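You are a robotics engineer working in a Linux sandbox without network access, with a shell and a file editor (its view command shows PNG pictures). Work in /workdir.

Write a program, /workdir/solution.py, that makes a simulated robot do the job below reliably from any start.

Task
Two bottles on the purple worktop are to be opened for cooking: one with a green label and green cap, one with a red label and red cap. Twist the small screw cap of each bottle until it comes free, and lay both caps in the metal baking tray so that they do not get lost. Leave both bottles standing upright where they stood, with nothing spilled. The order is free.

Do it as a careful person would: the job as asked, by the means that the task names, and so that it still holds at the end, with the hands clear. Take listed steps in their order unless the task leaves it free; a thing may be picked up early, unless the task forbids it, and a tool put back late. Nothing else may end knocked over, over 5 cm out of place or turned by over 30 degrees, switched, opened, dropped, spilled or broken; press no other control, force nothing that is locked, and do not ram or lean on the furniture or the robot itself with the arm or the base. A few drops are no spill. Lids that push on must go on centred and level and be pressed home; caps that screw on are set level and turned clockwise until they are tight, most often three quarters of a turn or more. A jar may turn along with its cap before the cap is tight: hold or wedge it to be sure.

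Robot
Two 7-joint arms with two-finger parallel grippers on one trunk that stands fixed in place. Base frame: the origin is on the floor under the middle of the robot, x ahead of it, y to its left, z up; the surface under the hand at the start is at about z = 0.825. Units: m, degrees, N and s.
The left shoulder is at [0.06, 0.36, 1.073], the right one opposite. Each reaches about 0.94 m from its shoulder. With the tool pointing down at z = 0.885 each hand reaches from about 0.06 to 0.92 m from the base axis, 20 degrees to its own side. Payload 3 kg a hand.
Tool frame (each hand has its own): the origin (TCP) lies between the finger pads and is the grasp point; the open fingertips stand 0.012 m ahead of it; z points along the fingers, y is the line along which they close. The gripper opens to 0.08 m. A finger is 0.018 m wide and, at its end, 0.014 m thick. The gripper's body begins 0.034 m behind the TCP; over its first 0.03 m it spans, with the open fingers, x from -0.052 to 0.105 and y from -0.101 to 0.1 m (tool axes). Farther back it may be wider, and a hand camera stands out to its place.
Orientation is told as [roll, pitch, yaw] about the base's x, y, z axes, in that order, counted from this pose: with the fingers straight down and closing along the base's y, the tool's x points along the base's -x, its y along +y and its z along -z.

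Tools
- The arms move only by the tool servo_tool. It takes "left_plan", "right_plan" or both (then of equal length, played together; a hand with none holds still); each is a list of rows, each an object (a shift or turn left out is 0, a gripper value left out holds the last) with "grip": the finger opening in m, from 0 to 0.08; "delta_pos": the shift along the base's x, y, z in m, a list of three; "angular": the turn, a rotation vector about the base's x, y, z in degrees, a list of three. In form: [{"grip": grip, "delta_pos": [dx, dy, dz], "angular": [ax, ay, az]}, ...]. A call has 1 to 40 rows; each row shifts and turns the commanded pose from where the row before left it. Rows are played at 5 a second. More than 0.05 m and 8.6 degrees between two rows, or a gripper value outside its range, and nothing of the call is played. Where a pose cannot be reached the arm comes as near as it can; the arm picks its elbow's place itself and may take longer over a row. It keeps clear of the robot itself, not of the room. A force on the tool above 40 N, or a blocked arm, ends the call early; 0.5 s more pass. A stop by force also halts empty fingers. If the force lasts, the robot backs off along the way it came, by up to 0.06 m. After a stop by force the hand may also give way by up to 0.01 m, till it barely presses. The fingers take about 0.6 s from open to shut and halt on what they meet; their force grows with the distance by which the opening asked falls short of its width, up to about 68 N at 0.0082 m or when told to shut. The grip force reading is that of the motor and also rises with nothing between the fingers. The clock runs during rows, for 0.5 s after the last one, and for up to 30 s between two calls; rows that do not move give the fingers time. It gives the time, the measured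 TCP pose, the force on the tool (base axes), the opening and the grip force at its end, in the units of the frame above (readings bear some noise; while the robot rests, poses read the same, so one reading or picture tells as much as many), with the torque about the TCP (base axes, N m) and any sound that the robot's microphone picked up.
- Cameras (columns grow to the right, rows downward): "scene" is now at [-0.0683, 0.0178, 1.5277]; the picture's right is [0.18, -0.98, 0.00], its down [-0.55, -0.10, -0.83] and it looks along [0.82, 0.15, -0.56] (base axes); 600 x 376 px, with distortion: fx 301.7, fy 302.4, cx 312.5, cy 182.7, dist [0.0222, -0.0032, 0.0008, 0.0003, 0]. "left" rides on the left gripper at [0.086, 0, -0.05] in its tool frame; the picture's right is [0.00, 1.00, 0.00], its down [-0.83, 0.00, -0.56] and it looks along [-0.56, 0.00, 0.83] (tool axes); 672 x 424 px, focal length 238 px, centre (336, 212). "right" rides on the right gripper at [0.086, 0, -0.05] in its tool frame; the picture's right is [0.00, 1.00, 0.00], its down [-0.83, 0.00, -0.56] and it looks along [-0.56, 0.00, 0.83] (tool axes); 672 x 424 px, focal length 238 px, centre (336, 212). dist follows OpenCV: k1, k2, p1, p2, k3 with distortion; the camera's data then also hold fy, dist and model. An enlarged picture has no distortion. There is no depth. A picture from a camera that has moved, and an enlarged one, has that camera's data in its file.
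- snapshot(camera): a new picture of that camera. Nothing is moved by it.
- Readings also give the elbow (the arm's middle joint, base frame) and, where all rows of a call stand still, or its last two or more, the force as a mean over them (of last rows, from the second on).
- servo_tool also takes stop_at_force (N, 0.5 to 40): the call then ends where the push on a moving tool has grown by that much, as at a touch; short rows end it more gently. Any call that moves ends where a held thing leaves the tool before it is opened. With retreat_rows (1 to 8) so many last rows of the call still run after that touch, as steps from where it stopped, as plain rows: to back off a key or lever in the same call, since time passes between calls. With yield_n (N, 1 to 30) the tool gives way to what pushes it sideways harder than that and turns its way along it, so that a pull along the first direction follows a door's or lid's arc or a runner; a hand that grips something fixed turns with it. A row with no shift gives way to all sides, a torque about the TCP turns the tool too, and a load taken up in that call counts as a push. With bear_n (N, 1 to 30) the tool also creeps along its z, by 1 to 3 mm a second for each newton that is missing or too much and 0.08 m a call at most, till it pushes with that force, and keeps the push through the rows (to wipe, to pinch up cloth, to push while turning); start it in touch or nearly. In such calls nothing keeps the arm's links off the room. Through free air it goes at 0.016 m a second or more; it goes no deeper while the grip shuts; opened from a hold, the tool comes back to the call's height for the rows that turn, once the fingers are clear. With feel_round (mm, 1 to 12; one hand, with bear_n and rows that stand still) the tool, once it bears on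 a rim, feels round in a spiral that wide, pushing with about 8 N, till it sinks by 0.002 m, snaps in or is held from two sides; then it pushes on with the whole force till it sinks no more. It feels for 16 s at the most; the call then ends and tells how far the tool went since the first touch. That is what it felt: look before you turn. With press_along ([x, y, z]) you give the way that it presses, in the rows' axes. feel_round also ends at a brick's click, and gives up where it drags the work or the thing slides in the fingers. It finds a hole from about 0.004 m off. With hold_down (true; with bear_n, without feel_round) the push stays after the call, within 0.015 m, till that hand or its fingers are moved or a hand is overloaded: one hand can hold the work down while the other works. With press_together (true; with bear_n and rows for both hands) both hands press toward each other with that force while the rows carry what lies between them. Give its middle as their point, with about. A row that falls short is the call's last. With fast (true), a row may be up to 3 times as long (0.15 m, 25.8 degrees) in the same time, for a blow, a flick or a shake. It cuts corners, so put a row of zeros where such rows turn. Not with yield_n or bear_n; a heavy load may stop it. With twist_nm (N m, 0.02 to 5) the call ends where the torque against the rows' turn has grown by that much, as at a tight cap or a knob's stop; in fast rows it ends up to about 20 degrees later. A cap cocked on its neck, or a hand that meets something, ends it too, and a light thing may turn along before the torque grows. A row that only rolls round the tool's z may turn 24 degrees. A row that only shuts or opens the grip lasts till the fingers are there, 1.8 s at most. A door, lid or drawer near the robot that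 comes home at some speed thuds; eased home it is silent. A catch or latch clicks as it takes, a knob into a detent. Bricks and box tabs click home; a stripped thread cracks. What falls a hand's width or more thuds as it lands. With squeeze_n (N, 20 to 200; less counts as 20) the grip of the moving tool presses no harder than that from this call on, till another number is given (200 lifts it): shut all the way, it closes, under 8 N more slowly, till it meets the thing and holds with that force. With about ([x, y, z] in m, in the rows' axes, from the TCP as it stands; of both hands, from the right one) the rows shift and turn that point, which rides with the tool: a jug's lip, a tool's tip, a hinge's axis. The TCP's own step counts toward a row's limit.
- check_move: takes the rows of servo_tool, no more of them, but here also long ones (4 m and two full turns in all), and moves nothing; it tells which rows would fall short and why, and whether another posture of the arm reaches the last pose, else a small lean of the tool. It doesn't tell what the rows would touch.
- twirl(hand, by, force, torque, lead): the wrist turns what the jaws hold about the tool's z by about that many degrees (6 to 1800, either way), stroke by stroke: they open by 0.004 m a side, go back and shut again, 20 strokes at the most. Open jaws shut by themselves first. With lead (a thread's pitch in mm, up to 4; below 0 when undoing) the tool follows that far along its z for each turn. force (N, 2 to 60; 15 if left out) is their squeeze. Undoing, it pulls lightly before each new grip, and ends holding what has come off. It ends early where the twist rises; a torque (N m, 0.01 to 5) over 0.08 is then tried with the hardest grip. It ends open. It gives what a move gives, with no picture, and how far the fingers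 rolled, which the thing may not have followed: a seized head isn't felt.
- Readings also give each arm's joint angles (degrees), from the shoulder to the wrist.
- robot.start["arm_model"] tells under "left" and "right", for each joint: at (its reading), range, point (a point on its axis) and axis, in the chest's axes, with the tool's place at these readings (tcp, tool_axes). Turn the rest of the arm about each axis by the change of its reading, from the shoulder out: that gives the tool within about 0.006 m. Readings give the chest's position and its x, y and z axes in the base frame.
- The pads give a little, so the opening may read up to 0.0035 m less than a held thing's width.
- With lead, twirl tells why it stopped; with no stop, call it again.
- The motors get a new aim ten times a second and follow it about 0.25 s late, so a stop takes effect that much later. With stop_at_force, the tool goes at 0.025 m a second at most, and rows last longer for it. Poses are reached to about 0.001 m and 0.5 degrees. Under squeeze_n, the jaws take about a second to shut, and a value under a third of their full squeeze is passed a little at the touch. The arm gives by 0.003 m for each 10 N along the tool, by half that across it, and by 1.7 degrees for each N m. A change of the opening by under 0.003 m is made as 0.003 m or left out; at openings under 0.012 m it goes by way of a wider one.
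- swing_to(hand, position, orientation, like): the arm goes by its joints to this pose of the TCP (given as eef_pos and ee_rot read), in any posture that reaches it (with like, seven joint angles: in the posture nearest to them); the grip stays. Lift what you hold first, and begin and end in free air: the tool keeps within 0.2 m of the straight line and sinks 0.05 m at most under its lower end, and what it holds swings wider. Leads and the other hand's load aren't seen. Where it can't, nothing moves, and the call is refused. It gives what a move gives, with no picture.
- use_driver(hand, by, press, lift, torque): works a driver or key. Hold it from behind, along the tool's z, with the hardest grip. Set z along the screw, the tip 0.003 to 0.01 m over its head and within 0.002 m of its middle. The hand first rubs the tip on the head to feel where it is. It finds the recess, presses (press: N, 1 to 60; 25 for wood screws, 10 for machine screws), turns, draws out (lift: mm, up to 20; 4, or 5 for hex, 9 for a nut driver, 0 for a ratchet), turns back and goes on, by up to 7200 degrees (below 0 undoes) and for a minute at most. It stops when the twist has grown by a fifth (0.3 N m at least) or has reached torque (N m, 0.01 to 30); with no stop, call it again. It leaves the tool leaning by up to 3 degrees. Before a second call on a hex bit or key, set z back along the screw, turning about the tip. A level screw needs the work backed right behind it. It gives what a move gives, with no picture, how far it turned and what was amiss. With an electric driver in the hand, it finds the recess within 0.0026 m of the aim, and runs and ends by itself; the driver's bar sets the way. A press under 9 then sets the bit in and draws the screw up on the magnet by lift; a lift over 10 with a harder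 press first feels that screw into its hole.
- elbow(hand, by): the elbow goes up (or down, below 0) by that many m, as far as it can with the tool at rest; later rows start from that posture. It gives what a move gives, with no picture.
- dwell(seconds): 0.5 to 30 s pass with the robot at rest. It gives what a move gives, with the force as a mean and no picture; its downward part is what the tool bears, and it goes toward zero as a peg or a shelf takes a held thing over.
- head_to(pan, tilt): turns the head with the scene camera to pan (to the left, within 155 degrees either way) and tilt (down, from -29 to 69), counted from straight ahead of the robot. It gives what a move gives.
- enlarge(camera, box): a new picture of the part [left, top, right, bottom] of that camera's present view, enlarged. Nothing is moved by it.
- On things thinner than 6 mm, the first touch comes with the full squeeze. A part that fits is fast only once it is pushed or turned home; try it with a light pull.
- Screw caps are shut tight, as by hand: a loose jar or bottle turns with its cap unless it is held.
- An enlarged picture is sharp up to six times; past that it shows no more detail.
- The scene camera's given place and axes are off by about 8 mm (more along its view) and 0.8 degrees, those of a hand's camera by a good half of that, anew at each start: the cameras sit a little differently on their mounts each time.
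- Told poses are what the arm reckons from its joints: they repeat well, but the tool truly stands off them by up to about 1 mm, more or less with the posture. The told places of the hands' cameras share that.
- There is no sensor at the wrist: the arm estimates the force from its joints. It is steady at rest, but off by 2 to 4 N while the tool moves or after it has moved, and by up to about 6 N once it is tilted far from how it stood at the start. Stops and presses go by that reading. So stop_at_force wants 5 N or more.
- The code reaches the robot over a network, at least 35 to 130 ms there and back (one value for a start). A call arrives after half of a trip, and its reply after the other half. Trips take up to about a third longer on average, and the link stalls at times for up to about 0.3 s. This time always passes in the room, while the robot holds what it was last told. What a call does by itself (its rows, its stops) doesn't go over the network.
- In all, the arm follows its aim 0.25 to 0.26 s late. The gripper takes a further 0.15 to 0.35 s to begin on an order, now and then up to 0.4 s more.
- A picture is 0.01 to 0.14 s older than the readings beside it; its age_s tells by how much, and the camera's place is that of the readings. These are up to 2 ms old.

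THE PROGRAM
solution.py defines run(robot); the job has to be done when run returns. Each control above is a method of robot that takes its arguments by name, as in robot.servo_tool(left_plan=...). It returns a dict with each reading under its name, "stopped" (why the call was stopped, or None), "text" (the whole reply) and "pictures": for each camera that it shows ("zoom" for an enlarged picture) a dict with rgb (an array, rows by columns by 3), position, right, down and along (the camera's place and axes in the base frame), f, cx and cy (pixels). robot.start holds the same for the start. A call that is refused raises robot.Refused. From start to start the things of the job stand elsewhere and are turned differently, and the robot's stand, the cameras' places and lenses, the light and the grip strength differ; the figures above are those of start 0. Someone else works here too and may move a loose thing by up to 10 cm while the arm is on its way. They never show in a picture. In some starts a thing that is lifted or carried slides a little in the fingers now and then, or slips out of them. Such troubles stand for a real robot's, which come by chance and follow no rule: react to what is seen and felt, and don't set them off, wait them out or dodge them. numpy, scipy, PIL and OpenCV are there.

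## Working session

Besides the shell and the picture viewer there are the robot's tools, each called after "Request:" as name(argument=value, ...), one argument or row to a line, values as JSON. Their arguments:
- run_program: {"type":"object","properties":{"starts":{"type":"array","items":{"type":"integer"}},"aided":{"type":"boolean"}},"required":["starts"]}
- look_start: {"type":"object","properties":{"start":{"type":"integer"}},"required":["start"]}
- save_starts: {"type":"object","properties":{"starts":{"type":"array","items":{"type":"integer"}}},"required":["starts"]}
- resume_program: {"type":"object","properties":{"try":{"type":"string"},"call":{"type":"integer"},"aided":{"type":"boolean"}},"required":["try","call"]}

Start 0 reads:
time_s: 0.0
left_eef_pos: [0.4567, 0.3879, 1.3079]
left_ee_rot: [0.0, 0.0, 0.0]
left_contact_force: [0.0, 0.0, 0.0]
left_moment: [0.0, 0.0, 0.0]
left_grip_width: 0.08
left_gripper_force: 0.0
left_joint angles: [2.3, -26.0, -4.5, 110.0, -2.0, 96.0, -2.0]
left_elbow: [-0.0041, 0.3691, 1.3932]
right_eef_pos: [0.4852, 0.0027, 1.2747]
right_ee_rot: [0.0, 0.0, 0.0]
right_contact_force: [0.0, 0.0, 0.0]
right_moment: [0.0, 0.0, 0.0]
right_grip_width: 0.08
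right_gripper_force: 0.1
right_joint angles: [35.8, 1.3, 4.7, 86.9, -0.1, 91.8, 40.5]
right_elbow: [0.1282, -0.3021, 1.3869]
chest position: [0.0001, -0.0001, 1.073]
chest axes: [[1.0, 0.0, 0.0], [0.0, 1.0, 0.0], [0.0, 0.0, 1.0]]
head pan, tilt: [10.5, 33.9]
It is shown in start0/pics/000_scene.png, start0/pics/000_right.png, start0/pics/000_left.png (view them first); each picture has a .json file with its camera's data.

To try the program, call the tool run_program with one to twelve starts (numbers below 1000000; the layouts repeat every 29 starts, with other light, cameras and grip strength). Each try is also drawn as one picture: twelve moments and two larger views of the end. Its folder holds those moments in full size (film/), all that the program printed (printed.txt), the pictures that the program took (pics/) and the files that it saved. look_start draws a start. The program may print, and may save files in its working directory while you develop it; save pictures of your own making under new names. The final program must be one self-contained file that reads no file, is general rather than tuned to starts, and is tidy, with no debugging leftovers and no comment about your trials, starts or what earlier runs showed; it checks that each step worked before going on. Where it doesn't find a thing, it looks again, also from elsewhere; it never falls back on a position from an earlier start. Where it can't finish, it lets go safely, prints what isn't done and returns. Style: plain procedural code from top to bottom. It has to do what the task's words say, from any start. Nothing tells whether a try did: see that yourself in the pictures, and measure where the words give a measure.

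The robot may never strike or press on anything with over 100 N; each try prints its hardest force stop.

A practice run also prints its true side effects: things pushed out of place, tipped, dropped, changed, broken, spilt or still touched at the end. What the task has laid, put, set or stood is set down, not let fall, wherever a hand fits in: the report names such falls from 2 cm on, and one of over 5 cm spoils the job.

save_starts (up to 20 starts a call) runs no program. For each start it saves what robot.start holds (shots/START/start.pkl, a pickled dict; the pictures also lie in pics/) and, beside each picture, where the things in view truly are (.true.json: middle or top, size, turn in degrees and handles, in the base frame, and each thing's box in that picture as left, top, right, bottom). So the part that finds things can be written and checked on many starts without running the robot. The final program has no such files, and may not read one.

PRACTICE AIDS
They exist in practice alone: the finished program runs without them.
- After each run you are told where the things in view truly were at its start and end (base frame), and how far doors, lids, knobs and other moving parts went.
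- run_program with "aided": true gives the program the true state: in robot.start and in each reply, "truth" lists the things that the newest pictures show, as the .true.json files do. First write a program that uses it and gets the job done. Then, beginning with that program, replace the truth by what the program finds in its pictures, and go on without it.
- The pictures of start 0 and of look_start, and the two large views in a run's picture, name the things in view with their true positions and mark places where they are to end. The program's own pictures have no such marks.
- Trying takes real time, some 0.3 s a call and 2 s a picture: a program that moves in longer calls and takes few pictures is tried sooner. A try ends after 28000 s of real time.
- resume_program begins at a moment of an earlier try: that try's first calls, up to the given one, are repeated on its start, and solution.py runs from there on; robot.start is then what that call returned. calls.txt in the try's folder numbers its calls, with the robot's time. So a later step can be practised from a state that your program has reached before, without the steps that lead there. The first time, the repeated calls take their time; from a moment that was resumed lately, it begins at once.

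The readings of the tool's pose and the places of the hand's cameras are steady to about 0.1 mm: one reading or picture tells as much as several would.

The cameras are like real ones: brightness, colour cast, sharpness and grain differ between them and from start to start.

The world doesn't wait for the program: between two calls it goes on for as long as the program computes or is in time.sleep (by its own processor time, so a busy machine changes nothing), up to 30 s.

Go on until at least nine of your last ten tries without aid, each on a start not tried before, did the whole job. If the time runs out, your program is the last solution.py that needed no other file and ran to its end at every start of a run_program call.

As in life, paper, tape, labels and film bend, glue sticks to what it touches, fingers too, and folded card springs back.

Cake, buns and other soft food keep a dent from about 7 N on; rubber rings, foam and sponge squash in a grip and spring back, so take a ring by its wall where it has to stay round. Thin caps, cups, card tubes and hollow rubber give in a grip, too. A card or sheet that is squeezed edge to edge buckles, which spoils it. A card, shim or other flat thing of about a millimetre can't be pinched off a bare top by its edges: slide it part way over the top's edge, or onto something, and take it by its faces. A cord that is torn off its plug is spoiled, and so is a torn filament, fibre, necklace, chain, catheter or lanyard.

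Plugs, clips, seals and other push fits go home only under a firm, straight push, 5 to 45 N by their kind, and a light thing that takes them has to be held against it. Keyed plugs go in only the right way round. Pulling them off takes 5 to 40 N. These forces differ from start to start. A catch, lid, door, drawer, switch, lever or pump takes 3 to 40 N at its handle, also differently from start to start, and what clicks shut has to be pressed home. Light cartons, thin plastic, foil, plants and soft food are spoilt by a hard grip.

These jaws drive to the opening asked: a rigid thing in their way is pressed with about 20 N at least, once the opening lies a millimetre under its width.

```bash
cd /workdir; ls -laR . | head -50; cat start0/pics/*.json; nproc; python3 -c "import cv2, scipy, numpy; print(cv2.__version__, scipy.__version__, numpy.__version__)"
```

```text
.:
total 16
drwxr-xr-x  4 agent agent 4096 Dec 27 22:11 .
drwxr-xr-x 22 root  root  4096 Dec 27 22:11 ..
drwxr-xr-x  2 agent agent 4096 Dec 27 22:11 pics
drwxr-xr-x  3 agent agent 4096 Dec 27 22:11 start0

./pics:
total 8
drwxr-xr-x 2 agent agent 4096 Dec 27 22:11 .
drwxr-xr-x 4 agent agent 4096 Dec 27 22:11 ..

./start0:
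total 12
drwxr-xr-x 3 agent agent 4096 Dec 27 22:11 .
drwxr-xr-x 4 agent agent 4096 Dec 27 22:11 ..
drwxr-xr-x 2 agent agent 4096 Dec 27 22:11 pics

./start0/pics:
total 1292
drwxr-xr-x 2 agent agent   4096 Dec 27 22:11 .
drwxr-xr-x 3 agent agent   4096 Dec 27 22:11 ..
-rw-r--r-- 1 agent agent    193 Jan  1  1970 000_left.json
-rw-r--r-- 1 agent agent 444973 Jan  1  1970 000_left.png
-rw-r--r-- 1 agent agent    194 Jan  1  1970 000_right.json
-rw-r--r-- 1 agent agent 481496 Jan  1  1970 000_right.png
-rw-r--r-- 1 agent agent    275 Jan  1  1970 000_scene.json
-rw-r--r-- 1 agent agent 370134 Jan  1  1970 000_scene.png
{"position": [0.3706, 0.3879, 1.3586], "right": [0.0009, 1.0, 0.0012], "down": [0.827, -0.0014, 0.5621], "along": [0.5621, 0.0005, -0.827], "f": 237.6, "cx": 336.0, "cy": 212.0, "age_s": 0.126}{"position": [0.3985, 0.0028, 1.3244], "right": [0.0003, 1.0, 0.0013], "down": [0.8269, -0.001, 0.5624], "along": [0.5624, 0.0008, -0.8269], "f": 237.6, "cx": 336.0, "cy": 212.0, "age_s": 0.115}{"position": [-0.0683, 0.0178, 1.5277], "right": [0.1828, -0.9832, 0.0], "down": [-0.5486, -0.102, -0.8298], "along": [0.8158, 0.1517, -0.558], "f": 301.7, "cx": 312.5, "cy": 182.7, "fy": 302.4, "dist": [0.0222, -0.0032, 0.0008, 0.0003, 0], "model": "radial", "age_s": 0.135}2
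4.12.0 1.16.1 2.3.5
```

View /workdir/start0/pics/000_scene.png

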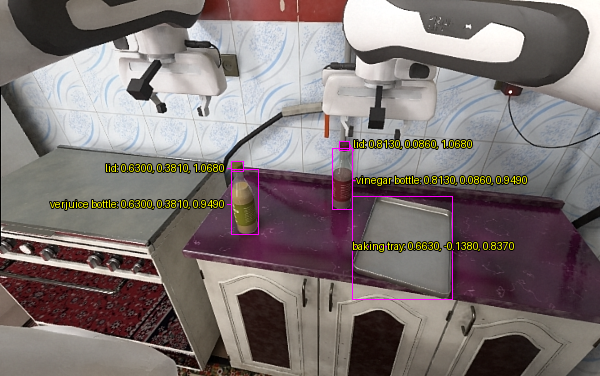

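View /workdir/start0/pics/000_right.png

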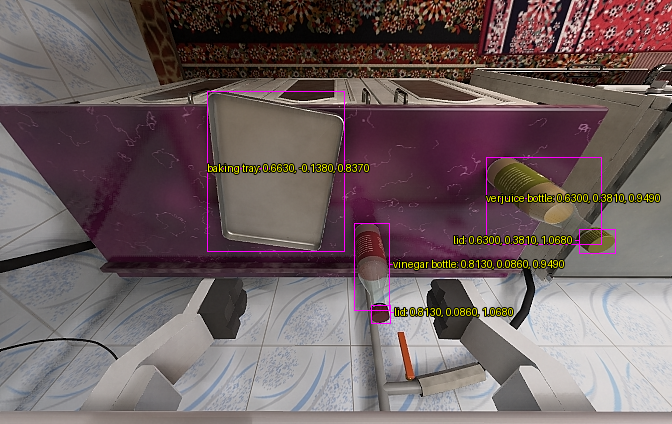

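View /workdir/start0/pics/000_left.png

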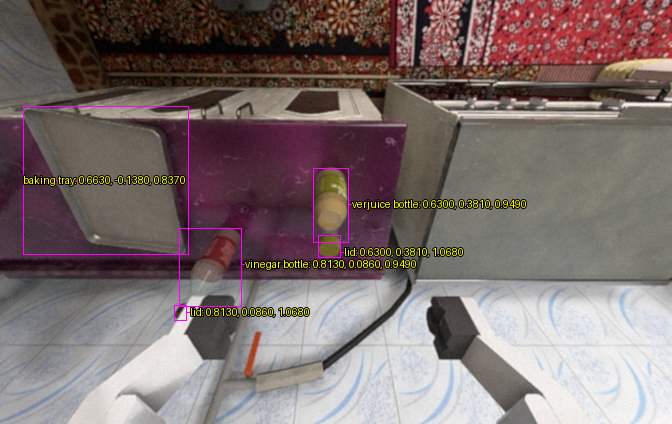

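Request:
save_starts(
  starts=[0,1,2,3,4,5,6,7,8,9,10,11,12,13,14,15,16,17,18,19],
)

```text
shots/0: start.pkl, pics/000_scene.true.json, pics/000_right.true.json, pics/000_left.true.json
shots/1: start.pkl, pics/000_scene.true.json, pics/000_right.true.json, pics/000_left.true.json
shots/2: start.pkl, pics/000_scene.true.json, pics/000_right.true.json, pics/000_left.true.json
shots/3: start.pkl, pics/000_scene.true.json, pics/000_right.true.json, pics/000_left.true.json
shots/4: start.pkl, pics/000_scene.true.json, pics/000_right.true.json, pics/000_left.true.json
shots/5: start.pkl, pics/000_scene.true.json, pics/000_right.true.json, pics/000_left.true.json
shots/6: start.pkl, pics/000_scene.true.json, pics/000_right.true.json, pics/000_left.true.json
shots/7: start.pkl, pics/000_scene.true.json, pics/000_right.true.json, pics/000_left.true.json
shots/8: start.pkl, pics/000_scene.true.json, pics/000_right.true.json, pics/000_left.true.json
shots/9: start.pkl, pics/000_scene.true.json, pics/000_right.true.json, pics/000_left.true.json
shots/10: start.pkl, pics/000_scene.true.json, pics/000_right.true.json, pics/000_left.true.json
shots/11: start.pkl, pics/000_scene.true.json, pics/000_right.true.json, pics/000_left.true.json
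shots/12: start.pkl, pics/000_scene.true.json, pics/000_right.true.json, pics/000_left.true.json
shots/13: start.pkl, pics/000_scene.true.json, pics/000_right.true.json, pics/000_left.true.json
shots/14: start.pkl, pics/000_scene.true.json, pics/000_right.true.json, pics/000_left.true.json
shots/15: start.pkl, pics/000_scene.true.json, pics/000_right.true.json, pics/000_left.true.json
shots/16: start.pkl, pics/000_scene.true.json, pics/000_right.true.json, pics/000_left.true.json
shots/17: start.pkl, pics/000_scene.true.json, pics/000_right.true.json, pics/000_left.true.json
shots/18: start.pkl, pics/000_scene.true.json, pics/000_right.true.json, pics/000_left.true.json
shots/19: start.pkl, pics/000_scene.true.json, pics/000_right.true.json, pics/000_left.true.json
```

```bash
cd /workdir; cat shots/0/pics/000_scene.true.json; echo; python3 -c "
import pickle, numpy as np
s=pickle.load(open('shots/0/start.pkl','rb'))
for k,v in s.items():
    if k=='pictures':
        for c,p in v.items():
            print(c,{kk:(vv if kk!='rgb' else vv.shape) for kk,vv in p.items()})
    else: print(k,repr(v))
"
```

```text
{"time_s": 0.0, "things": [{"name": "verjuice bottle", "centre": [0.63, 0.381, 0.949], "size": [0.068, 0.068, 0.248], "yaw": -153.0, "tilt": 0, "foot_top_z": [0.825, 1.073], "box": [231, 169, 258, 234]}, {"name": "baking tray", "centre": [0.663, -0.138, 0.837], "size": [0.36, 0.26, 0.025], "yaw": 170.0, "tilt": 0, "foot_top_z": [0.825, 0.85], "box": [352, 196, 452, 299]}, {"name": "vinegar bottle", "centre": [0.813, 0.086, 0.949], "size": [0.068, 0.068, 0.248], "yaw": 74.0, "tilt": 0, "foot_top_z": [0.825, 1.073], "box": [332, 148, 352, 209]}, {"name": "lid", "centre": [0.63, 0.381, 1.068], "size": [0.034, 0.034, 0.016], "yaw": -153.0, "tilt": 0, "foot_top_z": [1.06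, 1.076], "box": [231, 161, 243, 171]}, {"name": "lid", "centre": [0.813, 0.086, 1.068], "size": [0.034, 0.034, 0.016], "yaw": 74.0, "tilt": 0, "foot_top_z": [1.06, 1.076], "box": [339, 141, 349, 150]}]}
stopped None
text 'time_s: 0.0\nleft_eef_pos: [0.4567, 0.3879, 1.3079]\nleft_ee_rot: [0.0, 0.0, 0.0]\nleft_contact_force: [0.0, 0.0, 0.0]\nleft_moment: [0.0, 0.0, 0.0]\nleft_grip_width: 0.08\nleft_gripper_force: 0.0\nleft_joint angles: [2.3, -26.0, -4.5, 110.0, -2.0, 96.0, -2.0]\nleft_elbow: [-0.0041, 0.3691, 1.3932]\nright_eef_pos: [0.4852, 0.0027, 1.2747]\nright_ee_rot: [0.0, 0.0, 0.0]\nright_contact_force: [0.0, 0.0, 0.0]\nright_moment: [0.0, 0.0, 0.0]\nright_grip_width: 0.08\nright_gripper_force: 0.1\nright_joint angles: [35.8, 1.3, 4.7, 86.9, -0.1, 91.8, 40.5]\nright_elbow: [0.1282, -0.3021, 1.3869]\nchest position: [0.0001, -0.0001, 1.073]\nchest axes: [[1.0, 0.0, 0.0], [0.0, 1.0, 0.0], [0.0, 0.0, 1.0]]\nhead pan, tilt: [10.5, 33.9]'
time_s 0.0
left_eef_pos [0.4567, 0.3879, 1.3079]
left_ee_rot [0.0, 0.0, 0.0]
left_contact_force [0.0, 0.0, 0.0]
left_moment [0.0, 0.0, 0.0]
left_grip_width 0.08
left_gripper_force 0.0
left_joint angles [2.3, -26.0, -4.5, 110.0, -2.0, 96.0, -2.0]
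left_elbow [-0.0041, 0.3691, 1.3932]
right_eef_pos [0.4852, 0.0027, 1.2747]
right_ee_rot [0.0, 0.0, 0.0]
right_contact_force [0.0, 0.0, 0.0]
right_moment [0.0, 0.0, 0.0]
right_grip_width 0.08
right_gripper_force 0.1
right_joint angles [35.8, 1.3, 4.7, 86.9, -0.1, 91.8, 40.5]
right_elbow [0.1282, -0.3021, 1.3869]
chest position [0.0001, -0.0001, 1.073]
chest axes [[1.0, 0.0, 0.0], [0.0, 1.0, 0.0], [0.0, 0.0, 1.0]]
head pan, tilt [10.5, 33.9]
scene {'position': array([-0.0683,  0.0178,  1.5277]), 'right': array([ 0.1828, -0.9832,  0.    ]), 'down': array([-0.5486, -0.102 , -0.8298]), 'along': array([ 0.8158,  0.1517, -0.558 ]), 'f': 301.7, 'cx': 312.5, 'cy': 182.7, 'fy': 302.4, 'dist': array([ 0.0222, -0.0032,  0.0008,  0.0003,  0.    ]), 'model': 'radial', 'age_s': 0.135, 'rgb': (376, 600, 3)}
right {'position': array([0.3985, 0.0028, 1.3244]), 'right': array([3.0e-04, 1.0e+00, 1.3e-03]), 'down': array([ 0.8269, -0.001 ,  0.5624]), 'along': array([ 5.624e-01,  8.000e-04, -8.269e-01]), 'f': 237.6, 'cx': 336.0, 'cy': 212.0, 'age_s': 0.115, 'rgb': (424, 672, 3)}
left {'position': array([0.3706, 0.3879, 1.3586]), 'right': array([9.0e-04, 1.0e+00, 1.2e-03]), 'down': array([ 0.827 , -0.0014,  0.5621]), 'along': array([ 5.621e-01,  5.000e-04, -8.270e-01]), 'f': 237.6, 'cx': 336.0, 'cy': 212.0, 'age_s': 0.126, 'rgb': (424, 672, 3)}
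arm_model {'left': {'at': [2.27, -25.99, -4.5, 109.97, -1.99, 95.95, -1.99], 'range': [[-164.0, 164.0], [-99.0, 99.0], [-164.0, 164.0], [6.0, 174.0], [-164.0, 164.0], [-33.0, 179.0], [-209.0, 119.0]], 'point': [[0.06, 0.36, 0.0], [0.06, 0.36, 0.0], [-0.0784, 0.3655, 0.284], [-0.0043, 0.369, 0.3201], [0.3688, 0.3848, 0.4419], [0.3688, 0.3848, 0.4419], [0.4568, 0.3878, 0.3349]], 'axis': [[0.0, 0.0, -1.0], [0.0396, 0.9992, 0.0], [0.4379, -0.0174, -0.8989], [-0.0309, 0.9989, -0.0344], [-0.994, -0.0343, -0.1037], [-0.0345, 0.9994, 0.0002], [0.0, -0.0002, 1.0]], 'slides': [False, False, False, False, False, False, False], 'tcp': [0.4568, 0.3878, 0.2349], 'tool_axes': [[-1.0, 0.0003, 0.0], [0.0003, 1.0, 0.0002], [0.0, 0.0002, -1.0]]}, 'right': {'at': [35.83, 1.29, 4.72, 86.9, -0.1, 91.81, 40.54], 'range': [[-164.0, 164.0], [-99.0, 99.0], [-164.0, 164.0], [6.0, 174.0], [-164.0, 164.0], [-33.0, 179.0], [-209.0, 119.0]], 'point': [[0.06, -0.36, 0.0], [0.06, -0.36, 0.0], [0.0658, -0.3558, 0.3159], [0.1285, -0.3022, 0.3141], [0.4182, -0.0545, 0.4087], [0.4182, -0.0545, 0.4087], [0.4851, 0.0027, 0.3017]], 'axis': [[0.0, 0.0, 1.0], [-0.5854, 0.8108, 0.0], [0.0183, 0.0132, 0.9997], [-0.6501, 0.7598, 0.0019], [0.7595, 0.6497, 0.0317], [-0.6501, 0.7599, 0.0001], [0.0001, 0.0002, -1.0]], 'slides': [False, False, False, False, False, False, False], 'tcp': [0.4851, 0.0027, 0.2017], 'tool_axes': [[-1.0, -0.0001, -0.0001], [-0.0002, 1.0, 0.0002], [0.0001, 0.0002, -1.0]]}}
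```

```bash
cd /workdir; python3 -c "
import pickle, json, numpy as np
for i in range(20):
    s=pickle.load(open(f'shots/{i}/start.pkl','rb'))
    d={}
    for c in ['scene','left','right']:
        t=json.load(open(f'shots/{i}/pics/000_{c}.true.json'))
        for x in (t if isinstance(t,list) else t.get('things',t)):
            d[json.dumps({k:v for k,v in x.items() if k!='box'})]=1
    print(i, s['left_eef_pos'], s['right_eef_pos'])
    for k in d: print('   ',k)
"
```

```text
0 [0.4567, 0.3879, 1.3079] [0.4852, 0.0027, 1.2747]
    {"name": "verjuice bottle", "centre": [0.63, 0.381, 0.949], "size": [0.068, 0.068, 0.248], "yaw": -153.0, "tilt": 0, "foot_top_z": [0.825, 1.073]}
    {"name": "baking tray", "centre": [0.663, -0.138, 0.837], "size": [0.36, 0.26, 0.025], "yaw": 170.0, "tilt": 0, "foot_top_z": [0.825, 0.85]}
    {"name": "vinegar bottle", "centre": [0.813, 0.086, 0.949], "size": [0.068, 0.068, 0.248], "yaw": 74.0, "tilt": 0, "foot_top_z": [0.825, 1.073]}
    {"name": "lid", "centre": [0.63, 0.381, 1.068], "size": [0.034, 0.034, 0.016], "yaw": -153.0, "tilt": 0, "foot_top_z": [1.06, 1.076]}
    {"name": "lid", "centre": [0.813, 0.086, 1.068], "size": [0.034, 0.034, 0.016], "yaw": 74.0, "tilt": 0, "foot_top_z": [1.06, 1.076]}
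1 [0.4439, 0.3409, 1.2364] [0.5793, -0.0847, 1.2715]
    {"name": "verjuice bottle", "centre": [0.827, 0.279, 0.949], "size": [0.068, 0.068, 0.248], "yaw": -41.0, "tilt": 0, "foot_top_z": [0.825, 1.073]}
    {"name": "baking tray", "centre": [0.688, -0.414, 0.837], "size": [0.36, 0.26, 0.025], "yaw": 54.0, "tilt": 0, "foot_top_z": [0.825, 0.85]}
    {"name": "vinegar bottle", "centre": [0.547, 0.102, 0.949], "size": [0.068, 0.068, 0.248], "yaw": -120.0, "tilt": 0, "foot_top_z": [0.825, 1.073]}
    {"name": "lid", "centre": [0.547, 0.102, 1.068], "size": [0.034, 0.034, 0.016], "yaw": -120.0, "tilt": 0, "foot_top_z": [1.06, 1.076]}
    {"name": "lid", "centre": [0.827, 0.279, 1.068], "size": [0.034, 0.034, 0.016], "yaw": -41.0, "tilt": 0, "foot_top_z": [1.06, 1.076]}
2 [0.3697, 0.3773, 1.2461] [0.4844, -0.0255, 1.287]
    {"name": "verjuice bottle", "centre": [0.605, 0.368, 0.949], "size": [0.068, 0.068, 0.248], "yaw": 75.0, "tilt": 0, "foot_top_z": [0.825, 1.073]}
    {"name": "baking tray", "centre": [0.655, -0.141, 0.837], "size": [0.36, 0.26, 0.025], "yaw": -21.0, "tilt": 0, "foot_top_z": [0.825, 0.85]}
    {"name": "vinegar bottle", "centre": [0.77, 0.153, 0.949], "size": [0.068, 0.068, 0.248], "yaw": -131.0, "tilt": 0, "foot_top_z": [0.825, 1.073]}
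    {"name": "lid", "centre": [0.605, 0.368, 1.068], "size": [0.034, 0.034, 0.016], "yaw": 75.0, "tilt": 0, "foot_top_z": [1.06, 1.076]}
    {"name": "lid", "centre": [0.77, 0.153, 1.068], "size": [0.034, 0.034, 0.016], "yaw": -131.0, "tilt": 0, "foot_top_z": [1.06, 1.076]}
3 [0.4471, 0.279, 1.3134] [0.5708, -0.2185, 1.2377]
    {"name": "verjuice bottle", "centre": [0.727, 0.124, 0.949], "size": [0.068, 0.068, 0.248], "yaw": -19.0, "tilt": 0, "foot_top_z": [0.825, 1.073]}
    {"name": "baking tray", "centre": [0.725, -0.431, 0.837], "size": [0.36, 0.26, 0.025], "yaw": 47.0, "tilt": 0, "foot_top_z": [0.825, 0.85]}
    {"name": "vinegar bottle", "centre": [0.845, 0.058, 0.949], "size": [0.068, 0.068, 0.248], "yaw": 96.0, "tilt": 0, "foot_top_z": [0.825, 1.073]}
    {"name": "lid", "centre": [0.727, 0.124, 1.068], "size": [0.034, 0.034, 0.016], "yaw": -19.0, "tilt": 0, "foot_top_z": [1.06, 1.076]}
    {"name": "lid", "centre": [0.845, 0.058, 1.068], "size": [0.034, 0.034, 0.016], "yaw": 96.0, "tilt": 0, "foot_top_z": [1.06, 1.076]}
    {"name": "heater adapter cord", "centre": [0.838, -0.559, 1.296], "corners": [[1.1, -0.439, 1.183], [1.1, -0.439, 1.183], [0.68, -0.63, 1.686], [0.68, -0.63, 1.686]], "top_z": 1.686}
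4 [0.5317, 0.4075, 1.2106] [0.6038, -0.1873, 1.2509]
    {"name": "verjuice bottle", "centre": [0.718, 0.31, 0.949], "size": [0.068, 0.068, 0.248], "yaw": 108.0, "tilt": 0, "foot_top_z": [0.825, 1.073]}
    {"name": "baking tray", "centre": [0.684, -0.463, 0.837], "size": [0.36, 0.26, 0.025], "yaw": -94.0, "tilt": 0, "foot_top_z": [0.825, 0.85]}
    {"name": "vinegar bottle", "centre": [0.831, -0.055, 0.949], "size": [0.068, 0.068, 0.248], "yaw": 80.0, "tilt": 0, "foot_top_z": [0.825, 1.073]}
    {"name": "lid", "centre": [0.718, 0.31, 1.068], "size": [0.034, 0.034, 0.016], "yaw": 108.0, "tilt": 0, "foot_top_z": [1.06, 1.076]}
    {"name": "lid", "centre": [0.831, -0.055, 1.068], "size": [0.034, 0.034, 0.016], "yaw": 80.0, "tilt": 0, "foot_top_z": [1.06, 1.076]}
    {"name": "heater adapter cord", "centre": [0.838, -0.559, 1.296], "corners": [[1.1, -0.439, 1.183], [1.1, -0.439, 1.183], [0.68, -0.63, 1.686], [0.68, -0.63, 1.686]], "top_z": 1.686}
5 [0.6173, 0.3181, 1.2558] [0.5876, -0.133, 1.2349]
    {"name": "verjuice bottle", "centre": [0.779, 0.241, 0.949], "size": [0.068, 0.068, 0.248], "yaw": -74.0, "tilt": 0, "foot_top_z": [0.825, 1.073]}
    {"name": "baking tray", "centre": [0.789, -0.39, 0.837], "size": [0.36, 0.26, 0.025], "yaw": 101.0, "tilt": 0, "foot_top_z": [0.825, 0.85]}
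    {"name": "vinegar bottle", "centre": [0.734, -0.004, 0.949], "size": [0.068, 0.068, 0.248], "yaw": -141.0, "tilt": 0, "foot_top_z": [0.825, 1.073]}
    {"name": "lid", "centre": [0.734, -0.004, 1.068], "size": [0.034, 0.034, 0.016], "yaw": -141.0, "tilt": 0, "foot_top_z": [1.06, 1.076]}
    {"name": "lid", "centre": [0.779, 0.241, 1.068], "size": [0.034, 0.034, 0.016], "yaw": -74.0, "tilt": 0, "foot_top_z": [1.06, 1.076]}
6 [0.553, 0.1907, 1.2497] [0.5201, -0.1545, 1.2562]
    {"name": "verjuice bottle", "centre": [0.624, 0.133, 0.949], "size": [0.068, 0.068, 0.248], "yaw": 42.0, "tilt": 0, "foot_top_z": [0.825, 1.073]}
    {"name": "baking tray", "centre": [0.71, -0.403, 0.837], "size": [0.36, 0.26, 0.025], "yaw": -171.0, "tilt": 0, "foot_top_z": [0.825, 0.85]}
    {"name": "vinegar bottle", "centre": [0.853, -0.107, 0.949], "size": [0.068, 0.068, 0.248], "yaw": -58.0, "tilt": 0, "foot_top_z": [0.825, 1.073]}
    {"name": "lid", "centre": [0.624, 0.133, 1.068], "size": [0.034, 0.034, 0.016], "yaw": 42.0, "tilt": 0, "foot_top_z": [1.06, 1.076]}
    {"name": "lid", "centre": [0.853, -0.107, 1.068], "size": [0.034, 0.034, 0.016], "yaw": -58.0, "tilt": 0, "foot_top_z": [1.06, 1.076]}
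7 [0.5182, 0.225, 1.2357] [0.606, -0.3047, 1.2933]
    {"name": "verjuice bottle", "centre": [0.63, 0.046, 0.949], "size": [0.068, 0.068, 0.248], "yaw": 170.0, "tilt": 0, "foot_top_z": [0.825, 1.073]}
    {"name": "baking tray", "centre": [0.765, -0.524, 0.837], "size": [0.36, 0.26, 0.025], "yaw": -54.0, "tilt": 0, "foot_top_z": [0.825, 0.85]}
    {"name": "vinegar bottle", "centre": [0.94, -0.171, 0.949], "size": [0.068, 0.068, 0.248], "yaw": 21.0, "tilt": 0, "foot_top_z": [0.825, 1.073]}
    {"name": "lid", "centre": [0.63, 0.046, 1.068], "size": [0.034, 0.034, 0.016], "yaw": 170.0, "tilt": 0, "foot_top_z": [1.06, 1.076]}
    {"name": "heater adapter cord", "centre": [0.888, -0.609, 1.296], "corners": [[1.15, -0.489, 1.183], [1.15, -0.489, 1.183], [0.73, -0.68, 1.686], [0.73, -0.68, 1.686]], "top_z": 1.686}
    {"name": "lid", "centre": [0.94, -0.171, 1.068], "size": [0.034, 0.034, 0.016], "yaw": 21.0, "tilt": 0, "foot_top_z": [1.06, 1.076]}
8 [0.5704, 0.1984, 1.2793] [0.4902, -0.3428, 1.2751]
    {"name": "verjuice bottle", "centre": [0.891, 0.106, 0.949], "size": [0.068, 0.068, 0.248], "yaw": 125.0, "tilt": 0, "foot_top_z": [0.825, 1.073]}
    {"name": "baking tray", "centre": [0.719, -0.507, 0.837], "size": [0.36, 0.26, 0.025], "yaw": -7.0, "tilt": 0, "foot_top_z": [0.825, 0.85]}
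    {"name": "vinegar bottle", "centre": [0.769, -0.304, 0.949], "size": [0.068, 0.068, 0.248], "yaw": -12.0, "tilt": 0, "foot_top_z": [0.825, 1.073]}
    {"name": "lid", "centre": [0.769, -0.304, 1.068], "size": [0.034, 0.034, 0.016], "yaw": -12.0, "tilt": 0, "foot_top_z": [1.06, 1.076]}
    {"name": "lid", "centre": [0.891, 0.106, 1.068], "size": [0.034, 0.034, 0.016], "yaw": 125.0, "tilt": 0, "foot_top_z": [1.06, 1.076]}
    {"name": "heater adapter cord", "centre": [0.838, -0.609, 1.296], "corners": [[1.1, -0.489, 1.183], [1.1, -0.489, 1.183], [0.68, -0.68, 1.686], [0.68, -0.68, 1.686]], "top_z": 1.686}
9 [0.5471, 0.2149, 1.2402] [0.539, -0.2746, 1.247]
    {"name": "verjuice bottle", "centre": [0.583, -0.029, 0.949], "size": [0.068, 0.068, 0.248], "yaw": 57.0, "tilt": 0, "foot_top_z": [0.825, 1.073]}
    {"name": "baking tray", "centre": [0.81, -0.396, 0.837], "size": [0.36, 0.26, 0.025], "yaw": -82.0, "tilt": 0, "foot_top_z": [0.825, 0.85]}
    {"name": "vinegar bottle", "centre": [0.861, 0.012, 0.949], "size": [0.068, 0.068, 0.248], "yaw": -110.0, "tilt": 0, "foot_top_z": [0.825, 1.073]}
    {"name": "lid", "centre": [0.583, -0.029, 1.068], "size": [0.034, 0.034, 0.016], "yaw": 57.0, "tilt": 0, "foot_top_z": [1.06, 1.076]}
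    {"name": "lid", "centre": [0.861, 0.012, 1.068], "size": [0.034, 0.034, 0.016], "yaw": -110.0, "tilt": 0, "foot_top_z": [1.06, 1.076]}
10 [0.5996, 0.3558, 1.2094] [0.54, -0.1222, 1.2461]
    {"name": "verjuice bottle", "centre": [0.86, 0.351, 0.949], "size": [0.068, 0.068, 0.248], "yaw": 137.0, "tilt": 0, "foot_top_z": [0.825, 1.073]}
    {"name": "baking tray", "centre": [0.811, -0.28, 0.837], "size": [0.36, 0.26, 0.025], "yaw": 95.0, "tilt": 0, "foot_top_z": [0.825, 0.85]}
    {"name": "vinegar bottle", "centre": [0.578, -0.008, 0.949], "size": [0.068, 0.068, 0.248], "yaw": -17.0, "tilt": 0, "foot_top_z": [0.825, 1.073]}
    {"name": "lid", "centre": [0.578, -0.008, 1.068], "size": [0.034, 0.034, 0.016], "yaw": -17.0, "tilt": 0, "foot_top_z": [1.06, 1.076]}
    {"name": "lid", "centre": [0.86, 0.351, 1.068], "size": [0.034, 0.034, 0.016], "yaw": 137.0, "tilt": 0, "foot_top_z": [1.06, 1.076]}
11 [0.5423, 0.1788, 1.3087] [0.5155, -0.31, 1.2802]
    {"name": "verjuice bottle", "centre": [0.573, -0.085, 0.949], "size": [0.068, 0.068, 0.248], "yaw": 140.0, "tilt": 0, "foot_top_z": [0.825, 1.073]}
    {"name": "baking tray", "centre": [0.684, -0.515, 0.837], "size": [0.36, 0.26, 0.025], "yaw": 136.0, "tilt": 0, "foot_top_z": [0.825, 0.85]}
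    {"name": "vinegar bottle", "centre": [0.686, -0.052, 0.949], "size": [0.068, 0.068, 0.248], "yaw": -111.0, "tilt": 0, "foot_top_z": [0.825, 1.073]}
    {"name": "lid", "centre": [0.573, -0.085, 1.068], "size": [0.034, 0.034, 0.016], "yaw": 140.0, "tilt": 0, "foot_top_z": [1.06, 1.076]}
    {"name": "lid", "centre": [0.686, -0.052, 1.068], "size": [0.034, 0.034, 0.016], "yaw": -111.0, "tilt": 0, "foot_top_z": [1.06, 1.076]}
    {"name": "heater adapter cord", "centre": [0.788, -0.609, 1.296], "corners": [[1.05, -0.489, 1.183], [1.05, -0.489, 1.183], [0.63, -0.68, 1.686], [0.63, -0.68, 1.686]], "top_z": 1.686}
12 [0.5725, 0.3558, 1.2636] [0.4792, -0.0743, 1.271]
    {"name": "verjuice bottle", "centre": [0.736, 0.362, 0.949], "size": [0.068, 0.068, 0.248], "yaw": -72.0, "tilt": 0, "foot_top_z": [0.825, 1.073]}
    {"name": "baking tray", "centre": [0.696, -0.459, 0.837], "size": [0.36, 0.26, 0.025], "yaw": -104.0, "tilt": 0, "foot_top_z": [0.825, 0.85]}
    {"name": "vinegar bottle", "centre": [0.814, 0.011, 0.949], "size": [0.068, 0.068, 0.248], "yaw": -124.0, "tilt": 0, "foot_top_z": [0.825, 1.073]}
    {"name": "lid", "centre": [0.736, 0.362, 1.068], "size": [0.034, 0.034, 0.016], "yaw": -72.0, "tilt": 0, "foot_top_z": [1.06, 1.076]}
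    {"name": "lid", "centre": [0.814, 0.011, 1.068], "size": [0.034, 0.034, 0.016], "yaw": -124.0, "tilt": 0, "foot_top_z": [1.06, 1.076]}
13 [0.6169, 0.3013, 1.2709] [0.5912, -0.1619, 1.2728]
    {"name": "verjuice bottle", "centre": [0.841, 0.046, 0.949], "size": [0.068, 0.068, 0.248], "yaw": 167.0, "tilt": 0, "foot_top_z": [0.825, 1.073]}
    {"name": "baking tray", "centre": [0.727, -0.41, 0.837], "size": [0.36, 0.26, 0.025], "yaw": 108.0, "tilt": 0, "foot_top_z": [0.825, 0.85]}
    {"name": "vinegar bottle", "centre": [0.681, 0.17, 0.949], "size": [0.068, 0.068, 0.248], "yaw": -128.0, "tilt": 0, "foot_top_z": [0.825, 1.073]}
    {"name": "lid", "centre": [0.681, 0.17, 1.068], "size": [0.034, 0.034, 0.016], "yaw": -128.0, "tilt": 0, "foot_top_z": [1.06, 1.076]}
    {"name": "lid", "centre": [0.841, 0.046, 1.068], "size": [0.034, 0.034, 0.016], "yaw": 167.0, "tilt": 0, "foot_top_z": [1.06, 1.076]}
14 [0.6089, 0.2663, 1.2446] [0.5403, -0.2842, 1.2182]
    {"name": "verjuice bottle", "centre": [0.694, 0.1, 0.949], "size": [0.068, 0.068, 0.248], "yaw": 140.0, "tilt": 0, "foot_top_z": [0.825, 1.073]}
    {"name": "baking tray", "centre": [0.692, -0.49, 0.837], "size": [0.36, 0.26, 0.025], "yaw": 56.0, "tilt": 0, "foot_top_z": [0.825, 0.85]}
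    {"name": "vinegar bottle", "centre": [0.677, -0.152, 0.949], "size": [0.068, 0.068, 0.248], "yaw": 39.0, "tilt": 0, "foot_top_z": [0.825, 1.073]}
    {"name": "lid", "centre": [0.677, -0.152, 1.068], "size": [0.034, 0.034, 0.016], "yaw": 39.0, "tilt": 0, "foot_top_z": [1.06, 1.076]}
    {"name": "lid", "centre": [0.694, 0.1, 1.068], "size": [0.034, 0.034, 0.016], "yaw": 140.0, "tilt": 0, "foot_top_z": [1.06, 1.076]}
    {"name": "heater adapter cord", "centre": [0.838, -0.559, 1.296], "corners": [[1.1, -0.439, 1.183], [1.1, -0.439, 1.183], [0.68, -0.63, 1.686], [0.68, -0.63, 1.686]], "top_z": 1.686}
15 [0.5565, 0.143, 1.2867] [0.5022, -0.2658, 1.2892]
    {"name": "verjuice bottle", "centre": [0.611, -0.082, 0.949], "size": [0.068, 0.068, 0.248], "yaw": 20.0, "tilt": 0, "foot_top_z": [0.825, 1.073]}
    {"name": "baking tray", "centre": [0.726, -0.431, 0.837], "size": [0.36, 0.26, 0.025], "yaw": -88.0, "tilt": 0, "foot_top_z": [0.825, 0.85]}
    {"name": "vinegar bottle", "centre": [0.765, -0.1, 0.949], "size": [0.068, 0.068, 0.248], "yaw": -42.0, "tilt": 0, "foot_top_z": [0.825, 1.073]}
    {"name": "lid", "centre": [0.611, -0.082, 1.068], "size": [0.034, 0.034, 0.016], "yaw": 20.0, "tilt": 0, "foot_top_z": [1.06, 1.076]}
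    {"name": "lid", "centre": [0.765, -0.1, 1.068], "size": [0.034, 0.034, 0.016], "yaw": -42.0, "tilt": 0, "foot_top_z": [1.06, 1.076]}
    {"name": "heater adapter cord", "centre": [0.838, -0.509, 1.296], "corners": [[1.1, -0.389, 1.183], [1.1, -0.389, 1.183], [0.68, -0.58, 1.686], [0.68, -0.58, 1.686]], "top_z": 1.686}
16 [0.5894, 0.3274, 1.2736] [0.5558, -0.1628, 1.2871]
    {"name": "verjuice bottle", "centre": [0.674, 0.141, 0.949], "size": [0.068, 0.068, 0.248], "yaw": 92.0, "tilt": 0, "foot_top_z": [0.825, 1.073]}
    {"name": "baking tray", "centre": [0.726, -0.247, 0.837], "size": [0.36, 0.26, 0.025], "yaw": 6.0, "tilt": 0, "foot_top_z": [0.825, 0.85]}
    {"name": "vinegar bottle", "centre": [0.655, -0.046, 0.949], "size": [0.068, 0.068, 0.248], "yaw": -169.0, "tilt": 0, "foot_top_z": [0.825, 1.073]}
    {"name": "lid", "centre": [0.655, -0.046, 1.068], "size": [0.034, 0.034, 0.016], "yaw": -169.0, "tilt": 0, "foot_top_z": [1.06, 1.076]}
    {"name": "lid", "centre": [0.674, 0.141, 1.068], "size": [0.034, 0.034, 0.016], "yaw": 92.0, "tilt": 0, "foot_top_z": [1.06, 1.076]}
17 [0.4729, 0.1091, 1.2117] [0.6008, -0.3066, 1.2803]
    {"name": "verjuice bottle", "centre": [0.629, -0.044, 0.949], "size": [0.068, 0.068, 0.248], "yaw": -36.0, "tilt": 0, "foot_top_z": [0.825, 1.073]}
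    {"name": "baking tray", "centre": [0.777, -0.431, 0.837], "size": [0.36, 0.26, 0.025], "yaw": -23.0, "tilt": 0, "foot_top_z": [0.825, 0.85]}
    {"name": "vinegar bottle", "centre": [0.865, -0.084, 0.949], "size": [0.068, 0.068, 0.248], "yaw": -70.0, "tilt": 0, "foot_top_z": [0.825, 1.073]}
    {"name": "lid", "centre": [0.629, -0.044, 1.068], "size": [0.034, 0.034, 0.016], "yaw": -36.0, "tilt": 0, "foot_top_z": [1.06, 1.076]}
    {"name": "heater adapter cord", "centre": [0.888, -0.559, 1.296], "corners": [[1.15, -0.439, 1.183], [1.15, -0.439, 1.183], [0.73, -0.63, 1.686], [0.73, -0.63, 1.686]], "top_z": 1.686}
    {"name": "lid", "centre": [0.865, -0.084, 1.068], "size": [0.034, 0.034, 0.016], "yaw": -70.0, "tilt": 0, "foot_top_z": [1.06, 1.076]}
18 [0.5504, 0.1221, 1.284] [0.551, -0.3074, 1.2189]
    {"name": "verjuice bottle", "centre": [0.558, 0.1, 0.949], "size": [0.068, 0.068, 0.248], "yaw": 37.0, "tilt": 0, "foot_top_z": [0.825, 1.073]}
    {"name": "baking tray", "centre": [0.738, -0.473, 0.837], "size": [0.36, 0.26, 0.025], "yaw": -5.0, "tilt": 0, "foot_top_z": [0.825, 0.85]}
    {"name": "vinegar bottle", "centre": [0.565, -0.233, 0.949], "size": [0.068, 0.068, 0.248], "yaw": 173.0, "tilt": 0, "foot_top_z": [0.825, 1.073]}
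    {"name": "lid", "centre": [0.565, -0.233, 1.068], "size": [0.034, 0.034, 0.016], "yaw": 173.0, "tilt": 0, "foot_top_z": [1.06, 1.076]}
    {"name": "lid", "centre": [0.558, 0.1, 1.068], "size": [0.034, 0.034, 0.016], "yaw": 37.0, "tilt": 0, "foot_top_z": [1.06, 1.076]}
    {"name": "heater adapter cord", "centre": [0.788, -0.559, 1.296], "corners": [[1.05, -0.439, 1.183], [1.05, -0.439, 1.183], [0.63, -0.63, 1.686], [0.63, -0.63, 1.686]], "top_z": 1.686}
19 [0.4443, 0.3088, 1.2707] [0.5408, -0.1523, 1.2847]
    {"name": "verjuice bottle", "centre": [0.765, 0.196, 0.949], "size": [0.068, 0.068, 0.248], "yaw": -59.0, "tilt": 0, "foot_top_z": [0.825, 1.073]}
    {"name": "baking tray", "centre": [0.779, -0.325, 0.837], "size": [0.36, 0.26, 0.025], "yaw": 74.0, "tilt": 0, "foot_top_z": [0.825, 0.85]}
    {"name": "vinegar bottle", "centre": [0.643, 0.092, 0.949], "size": [0.068, 0.068, 0.248], "yaw": -65.0, "tilt": 0, "foot_top_z": [0.825, 1.073]}
    {"name": "lid", "centre": [0.643, 0.092, 1.068], "size": [0.034, 0.034, 0.016], "yaw": -65.0, "tilt": 0, "foot_top_z": [1.06, 1.076]}
    {"name": "lid", "centre": [0.765, 0.196, 1.068], "size": [0.034, 0.034, 0.016], "yaw": -59.0, "tilt": 0, "foot_top_z": [1.06, 1.076]}
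```

Request:
save_starts(
  starts=[20,21,22,23,24,25,26,27,28,29,30,31,32,33,34,35,36,37,38,39],
)

```text
shots/20: start.pkl, pics/000_scene.true.json, pics/000_right.true.json, pics/000_left.true.json
shots/21: start.pkl, pics/000_scene.true.json, pics/000_right.true.json, pics/000_left.true.json
shots/22: start.pkl, pics/000_scene.true.json, pics/000_right.true.json, pics/000_left.true.json
shots/23: start.pkl, pics/000_scene.true.json, pics/000_right.true.json, pics/000_left.true.json
shots/24: start.pkl, pics/000_scene.true.json, pics/000_right.true.json, pics/000_left.true.json
shots/25: start.pkl, pics/000_scene.true.json, pics/000_right.true.json, pics/000_left.true.json
shots/26: start.pkl, pics/000_scene.true.json, pics/000_right.true.json, pics/000_left.true.json
shots/27: start.pkl, pics/000_scene.true.json, pics/000_right.true.json, pics/000_left.true.json
shots/28: start.pkl, pics/000_scene.true.json, pics/000_right.true.json, pics/000_left.true.json
shots/29: start.pkl, pics/000_scene.true.json, pics/000_right.true.json, pics/000_left.true.json
shots/30: start.pkl, pics/000_scene.true.json, pics/000_right.true.json, pics/000_left.true.json
shots/31: start.pkl, pics/000_scene.true.json, pics/000_right.true.json, pics/000_left.true.json
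shots/32: start.pkl, pics/000_scene.true.json, pics/000_right.true.json, pics/000_left.true.json
shots/33: start.pkl, pics/000_scene.true.json, pics/000_right.true.json, pics/000_left.true.json
shots/34: start.pkl, pics/000_scene.true.json, pics/000_right.true.json, pics/000_left.true.json
shots/35: start.pkl, pics/000_scene.true.json, pics/000_right.true.json, pics/000_left.true.json
shots/36: start.pkl, pics/000_scene.true.json, pics/000_right.true.json, pics/000_left.true.json
shots/37: start.pkl, pics/000_scene.true.json, pics/000_right.true.json, pics/000_left.true.json
shots/38: start.pkl, pics/000_scene.true.json, pics/000_right.true.json, pics/000_left.true.json
shots/39: start.pkl, pics/000_scene.true.json, pics/000_right.true.json, pics/000_left.true.json
```

```bash
cd /workdir; mkdir -p dev; cat > dev/truth.py <<'E'
import pickle, json, numpy as np
def load(i):
    s=pickle.load(open(f'/workdir/shots/{i}/start.pkl','rb'))
    d={}
    for c in ['scene','left','right']:
        t=json.load(open(f'/workdir/shots/{i}/pics/000_{c}.true.json'))
        for x in t['things']:
            d[x['name']]=x
    return s,d
if __name__=='__main__':
  for i in range(40):
    s,d=load(i)
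    print(i,'G',d['verjuice bottle']['centre'][:2],'R',d['vinegar bottle']['centre'][:2],'T',d['baking tray']['centre'],d['baking tray']['yaw'], 'cord',d.get('heater adapter cord',{}).get('corners',[None])[0], s['head pan, tilt'], [k for k in d if k not in ('verjuice bottle','vinegar bottle','baking tray','lid','heater adapter cord')], np.round(np.linalg.norm(np.array(d['verjuice bottle']['centre'])-d['vinegar bottle']['centre']),3))
E
python3 dev/truth.py
python3 -c "
from PIL import Image
for k,(a,b) in enumerate([(0,12),(12,24),(24,36)]):
    im=Image.new('RGB',(1800,376*4))
    for j,i in enumerate(range(a,b)):
        im.paste(Image.open(f'shots/{i}/pics/000_scene.png'),((j%3)*600,(j//3)*376))
    im.save(f'dev/m{k}.png')
"
```

```text
0 G [0.63, 0.381] R [0.813, 0.086] T [0.663, -0.138, 0.837] 170.0 cord None [10.5, 33.9] [] 0.347
1 G [0.827, 0.279] R [0.547, 0.102] T [0.688, -0.414, 0.837] 54.0 cord None [-8.0, 43.6] [] 0.331
2 G [0.605, 0.368] R [0.77, 0.153] T [0.655, -0.141, 0.837] -21.0 cord None [13.5, 34.0] [] 0.271
3 G [0.727, 0.124] R [0.845, 0.058] T [0.725, -0.431, 0.837] 47.0 cord [1.1, -0.439, 1.183] [-21.6, 31.7] [] 0.135
4 G [0.718, 0.31] R [0.831, -0.055] T [0.684, -0.463, 0.837] -94.0 cord [1.1, -0.439, 1.183] [2.1, 43.5] [] 0.382
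5 G [0.779, 0.241] R [0.734, -0.004] T [0.789, -0.39, 0.837] 101.0 cord None [-3.3, 33.5] [] 0.249
6 G [0.624, 0.133] R [0.853, -0.107] T [0.71, -0.403, 0.837] -171.0 cord None [-1.0, 27.9] [] 0.332
7 G [0.63, 0.046] R [0.94, -0.171] T [0.765, -0.524, 0.837] -54.0 cord [1.15, -0.489, 1.183] [4.1, 36.2] [] 0.378
8 G [0.891, 0.106] R [0.769, -0.304] T [0.719, -0.507, 0.837] -7.0 cord [1.1, -0.489, 1.183] [-7.6, 32.6] [] 0.428
9 G [0.583, -0.029] R [0.861, 0.012] T [0.81, -0.396, 0.837] -82.0 cord None [11.0, 37.4] [] 0.281
10 G [0.86, 0.351] R [0.578, -0.008] T [0.811, -0.28, 0.837] 95.0 cord None [6.6, 37.5] [] 0.457
11 G [0.573, -0.085] R [0.686, -0.052] T [0.684, -0.515, 0.837] 136.0 cord [1.05, -0.489, 1.183] [-10.6, 31.7] [] 0.118
12 G [0.736, 0.362] R [0.814, 0.011] T [0.696, -0.459, 0.837] -104.0 cord None [10.5, 39.0] [] 0.36
13 G [0.841, 0.046] R [0.681, 0.17] T [0.727, -0.41, 0.837] 108.0 cord None [-12.8, 48.1] [] 0.202
14 G [0.694, 0.1] R [0.677, -0.152] T [0.692, -0.49, 0.837] 56.0 cord [1.1, -0.439, 1.183] [-16.4, 47.0] [] 0.253
15 G [0.611, -0.082] R [0.765, -0.1] T [0.726, -0.431, 0.837] -88.0 cord [1.1, -0.389, 1.183] [-8.4, 46.0] [] 0.155
16 G [0.674, 0.141] R [0.655, -0.046] T [0.726, -0.247, 0.837] 6.0 cord None [-15.2, 35.6] [] 0.188
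17 G [0.629, -0.044] R [0.865, -0.084] T [0.777, -0.431, 0.837] -23.0 cord [1.15, -0.439, 1.183] [-9.7, 36.8] [] 0.239
18 G [0.558, 0.1] R [0.565, -0.233] T [0.738, -0.473, 0.837] -5.0 cord [1.05, -0.439, 1.183] [-18.0, 36.9] [] 0.333
19 G [0.765, 0.196] R [0.643, 0.092] T [0.779, -0.325, 0.837] 74.0 cord None [-3.6, 29.4] [] 0.16
20 G [0.73, 0.324] R [0.86, 0.095] T [0.771, -0.293, 0.837] 124.0 cord None [0.2, 42.0] [] 0.263
21 G [0.892, 0.332] R [0.646, 0.135] T [0.759, -0.417, 0.837] 15.0 cord None [-3.7, 35.9] [] 0.315
22 G [0.783, 0.14] R [0.626, -0.141] T [0.703, -0.497, 0.837] 73.0 cord None [-11.8, 40.5] [] 0.322
23 G [0.741, 0.079] R [0.644, 0.125] T [0.68, -0.516, 0.837] -104.0 cord None [1.1, 44.2] [] 0.107
24 G [0.587, 0.101] R [0.755, -0.083] T [0.74, -0.593, 0.837] -100.0 cord [1.1, -0.489, 1.183] [-2.5, 42.1] [] 0.249
25 G [0.691, 0.093] R [0.865, 0.023] T [0.732, -0.364, 0.837] -110.0 cord None [-20.3, 42.2] [] 0.188
26 G [0.576, -0.256] R [0.795, -0.208] T [0.682, -0.604, 0.837] -86.0 cord [1.1, -0.489, 1.183] [-1.6, 47.5] [] 0.224
27 G [0.582, -0.157] R [0.82, -0.134] T [0.711, -0.422, 0.837] -12.0 cord [1.05, -0.439, 1.183] [-15.5, 31.1] [] 0.239
28 G [0.636, -0.12] R [0.709, -0.004] T [0.76, -0.53, 0.837] 45.0 cord None [-26.2, 36.5] [] 0.137
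29 G [0.63, 0.381] R [0.813, 0.086] T [0.663, -0.138, 0.837] 170.0 cord None [11.5, 42.4] [] 0.347
30 G [0.827, 0.279] R [0.547, 0.102] T [0.688, -0.414, 0.837] 54.0 cord None [-21.3, 34.3] [] 0.331
31 G [0.605, 0.368] R [0.77, 0.153] T [0.655, -0.141, 0.837] -21.0 cord None [8.9, 36.0] [] 0.271
32 G [0.727, 0.124] R [0.845, 0.058] T [0.725, -0.431, 0.837] 47.0 cord None [-13.6, 46.5] [] 0.135
33 G [0.718, 0.31] R [0.831, -0.055] T [0.684, -0.463, 0.837] -94.0 cord None [6.2, 42.7] [] 0.382
34 G [0.779, 0.241] R [0.734, -0.004] T [0.789, -0.39, 0.837] 101.0 cord None [4.5, 33.3] [] 0.249
35 G [0.624, 0.133] R [0.853, -0.107] T [0.71, -0.403, 0.837] -171.0 cord None [-19.7, 33.5] [] 0.332
36 G [0.63, 0.046] R [0.94, -0.171] T [0.765, -0.524, 0.837] -54.0 cord [1.15, -0.489, 1.183] [-1.7, 31.3] [] 0.378
37 G [0.891, 0.106] R [0.769, -0.304] T [0.719, -0.507, 0.837] -7.0 cord [1.1, -0.489, 1.183] [-21.3, 45.6] [] 0.428
38 G [0.583, -0.029] R [0.861, 0.012] T [0.81, -0.396, 0.837] -82.0 cord [1.1, -0.489, 1.183] [-12.8, 34.3] [] 0.281
39 G [0.86, 0.351] R [0.578, -0.008] T [0.811, -0.28, 0.837] 95.0 cord None [-2.0, 31.9] [] 0.457
```

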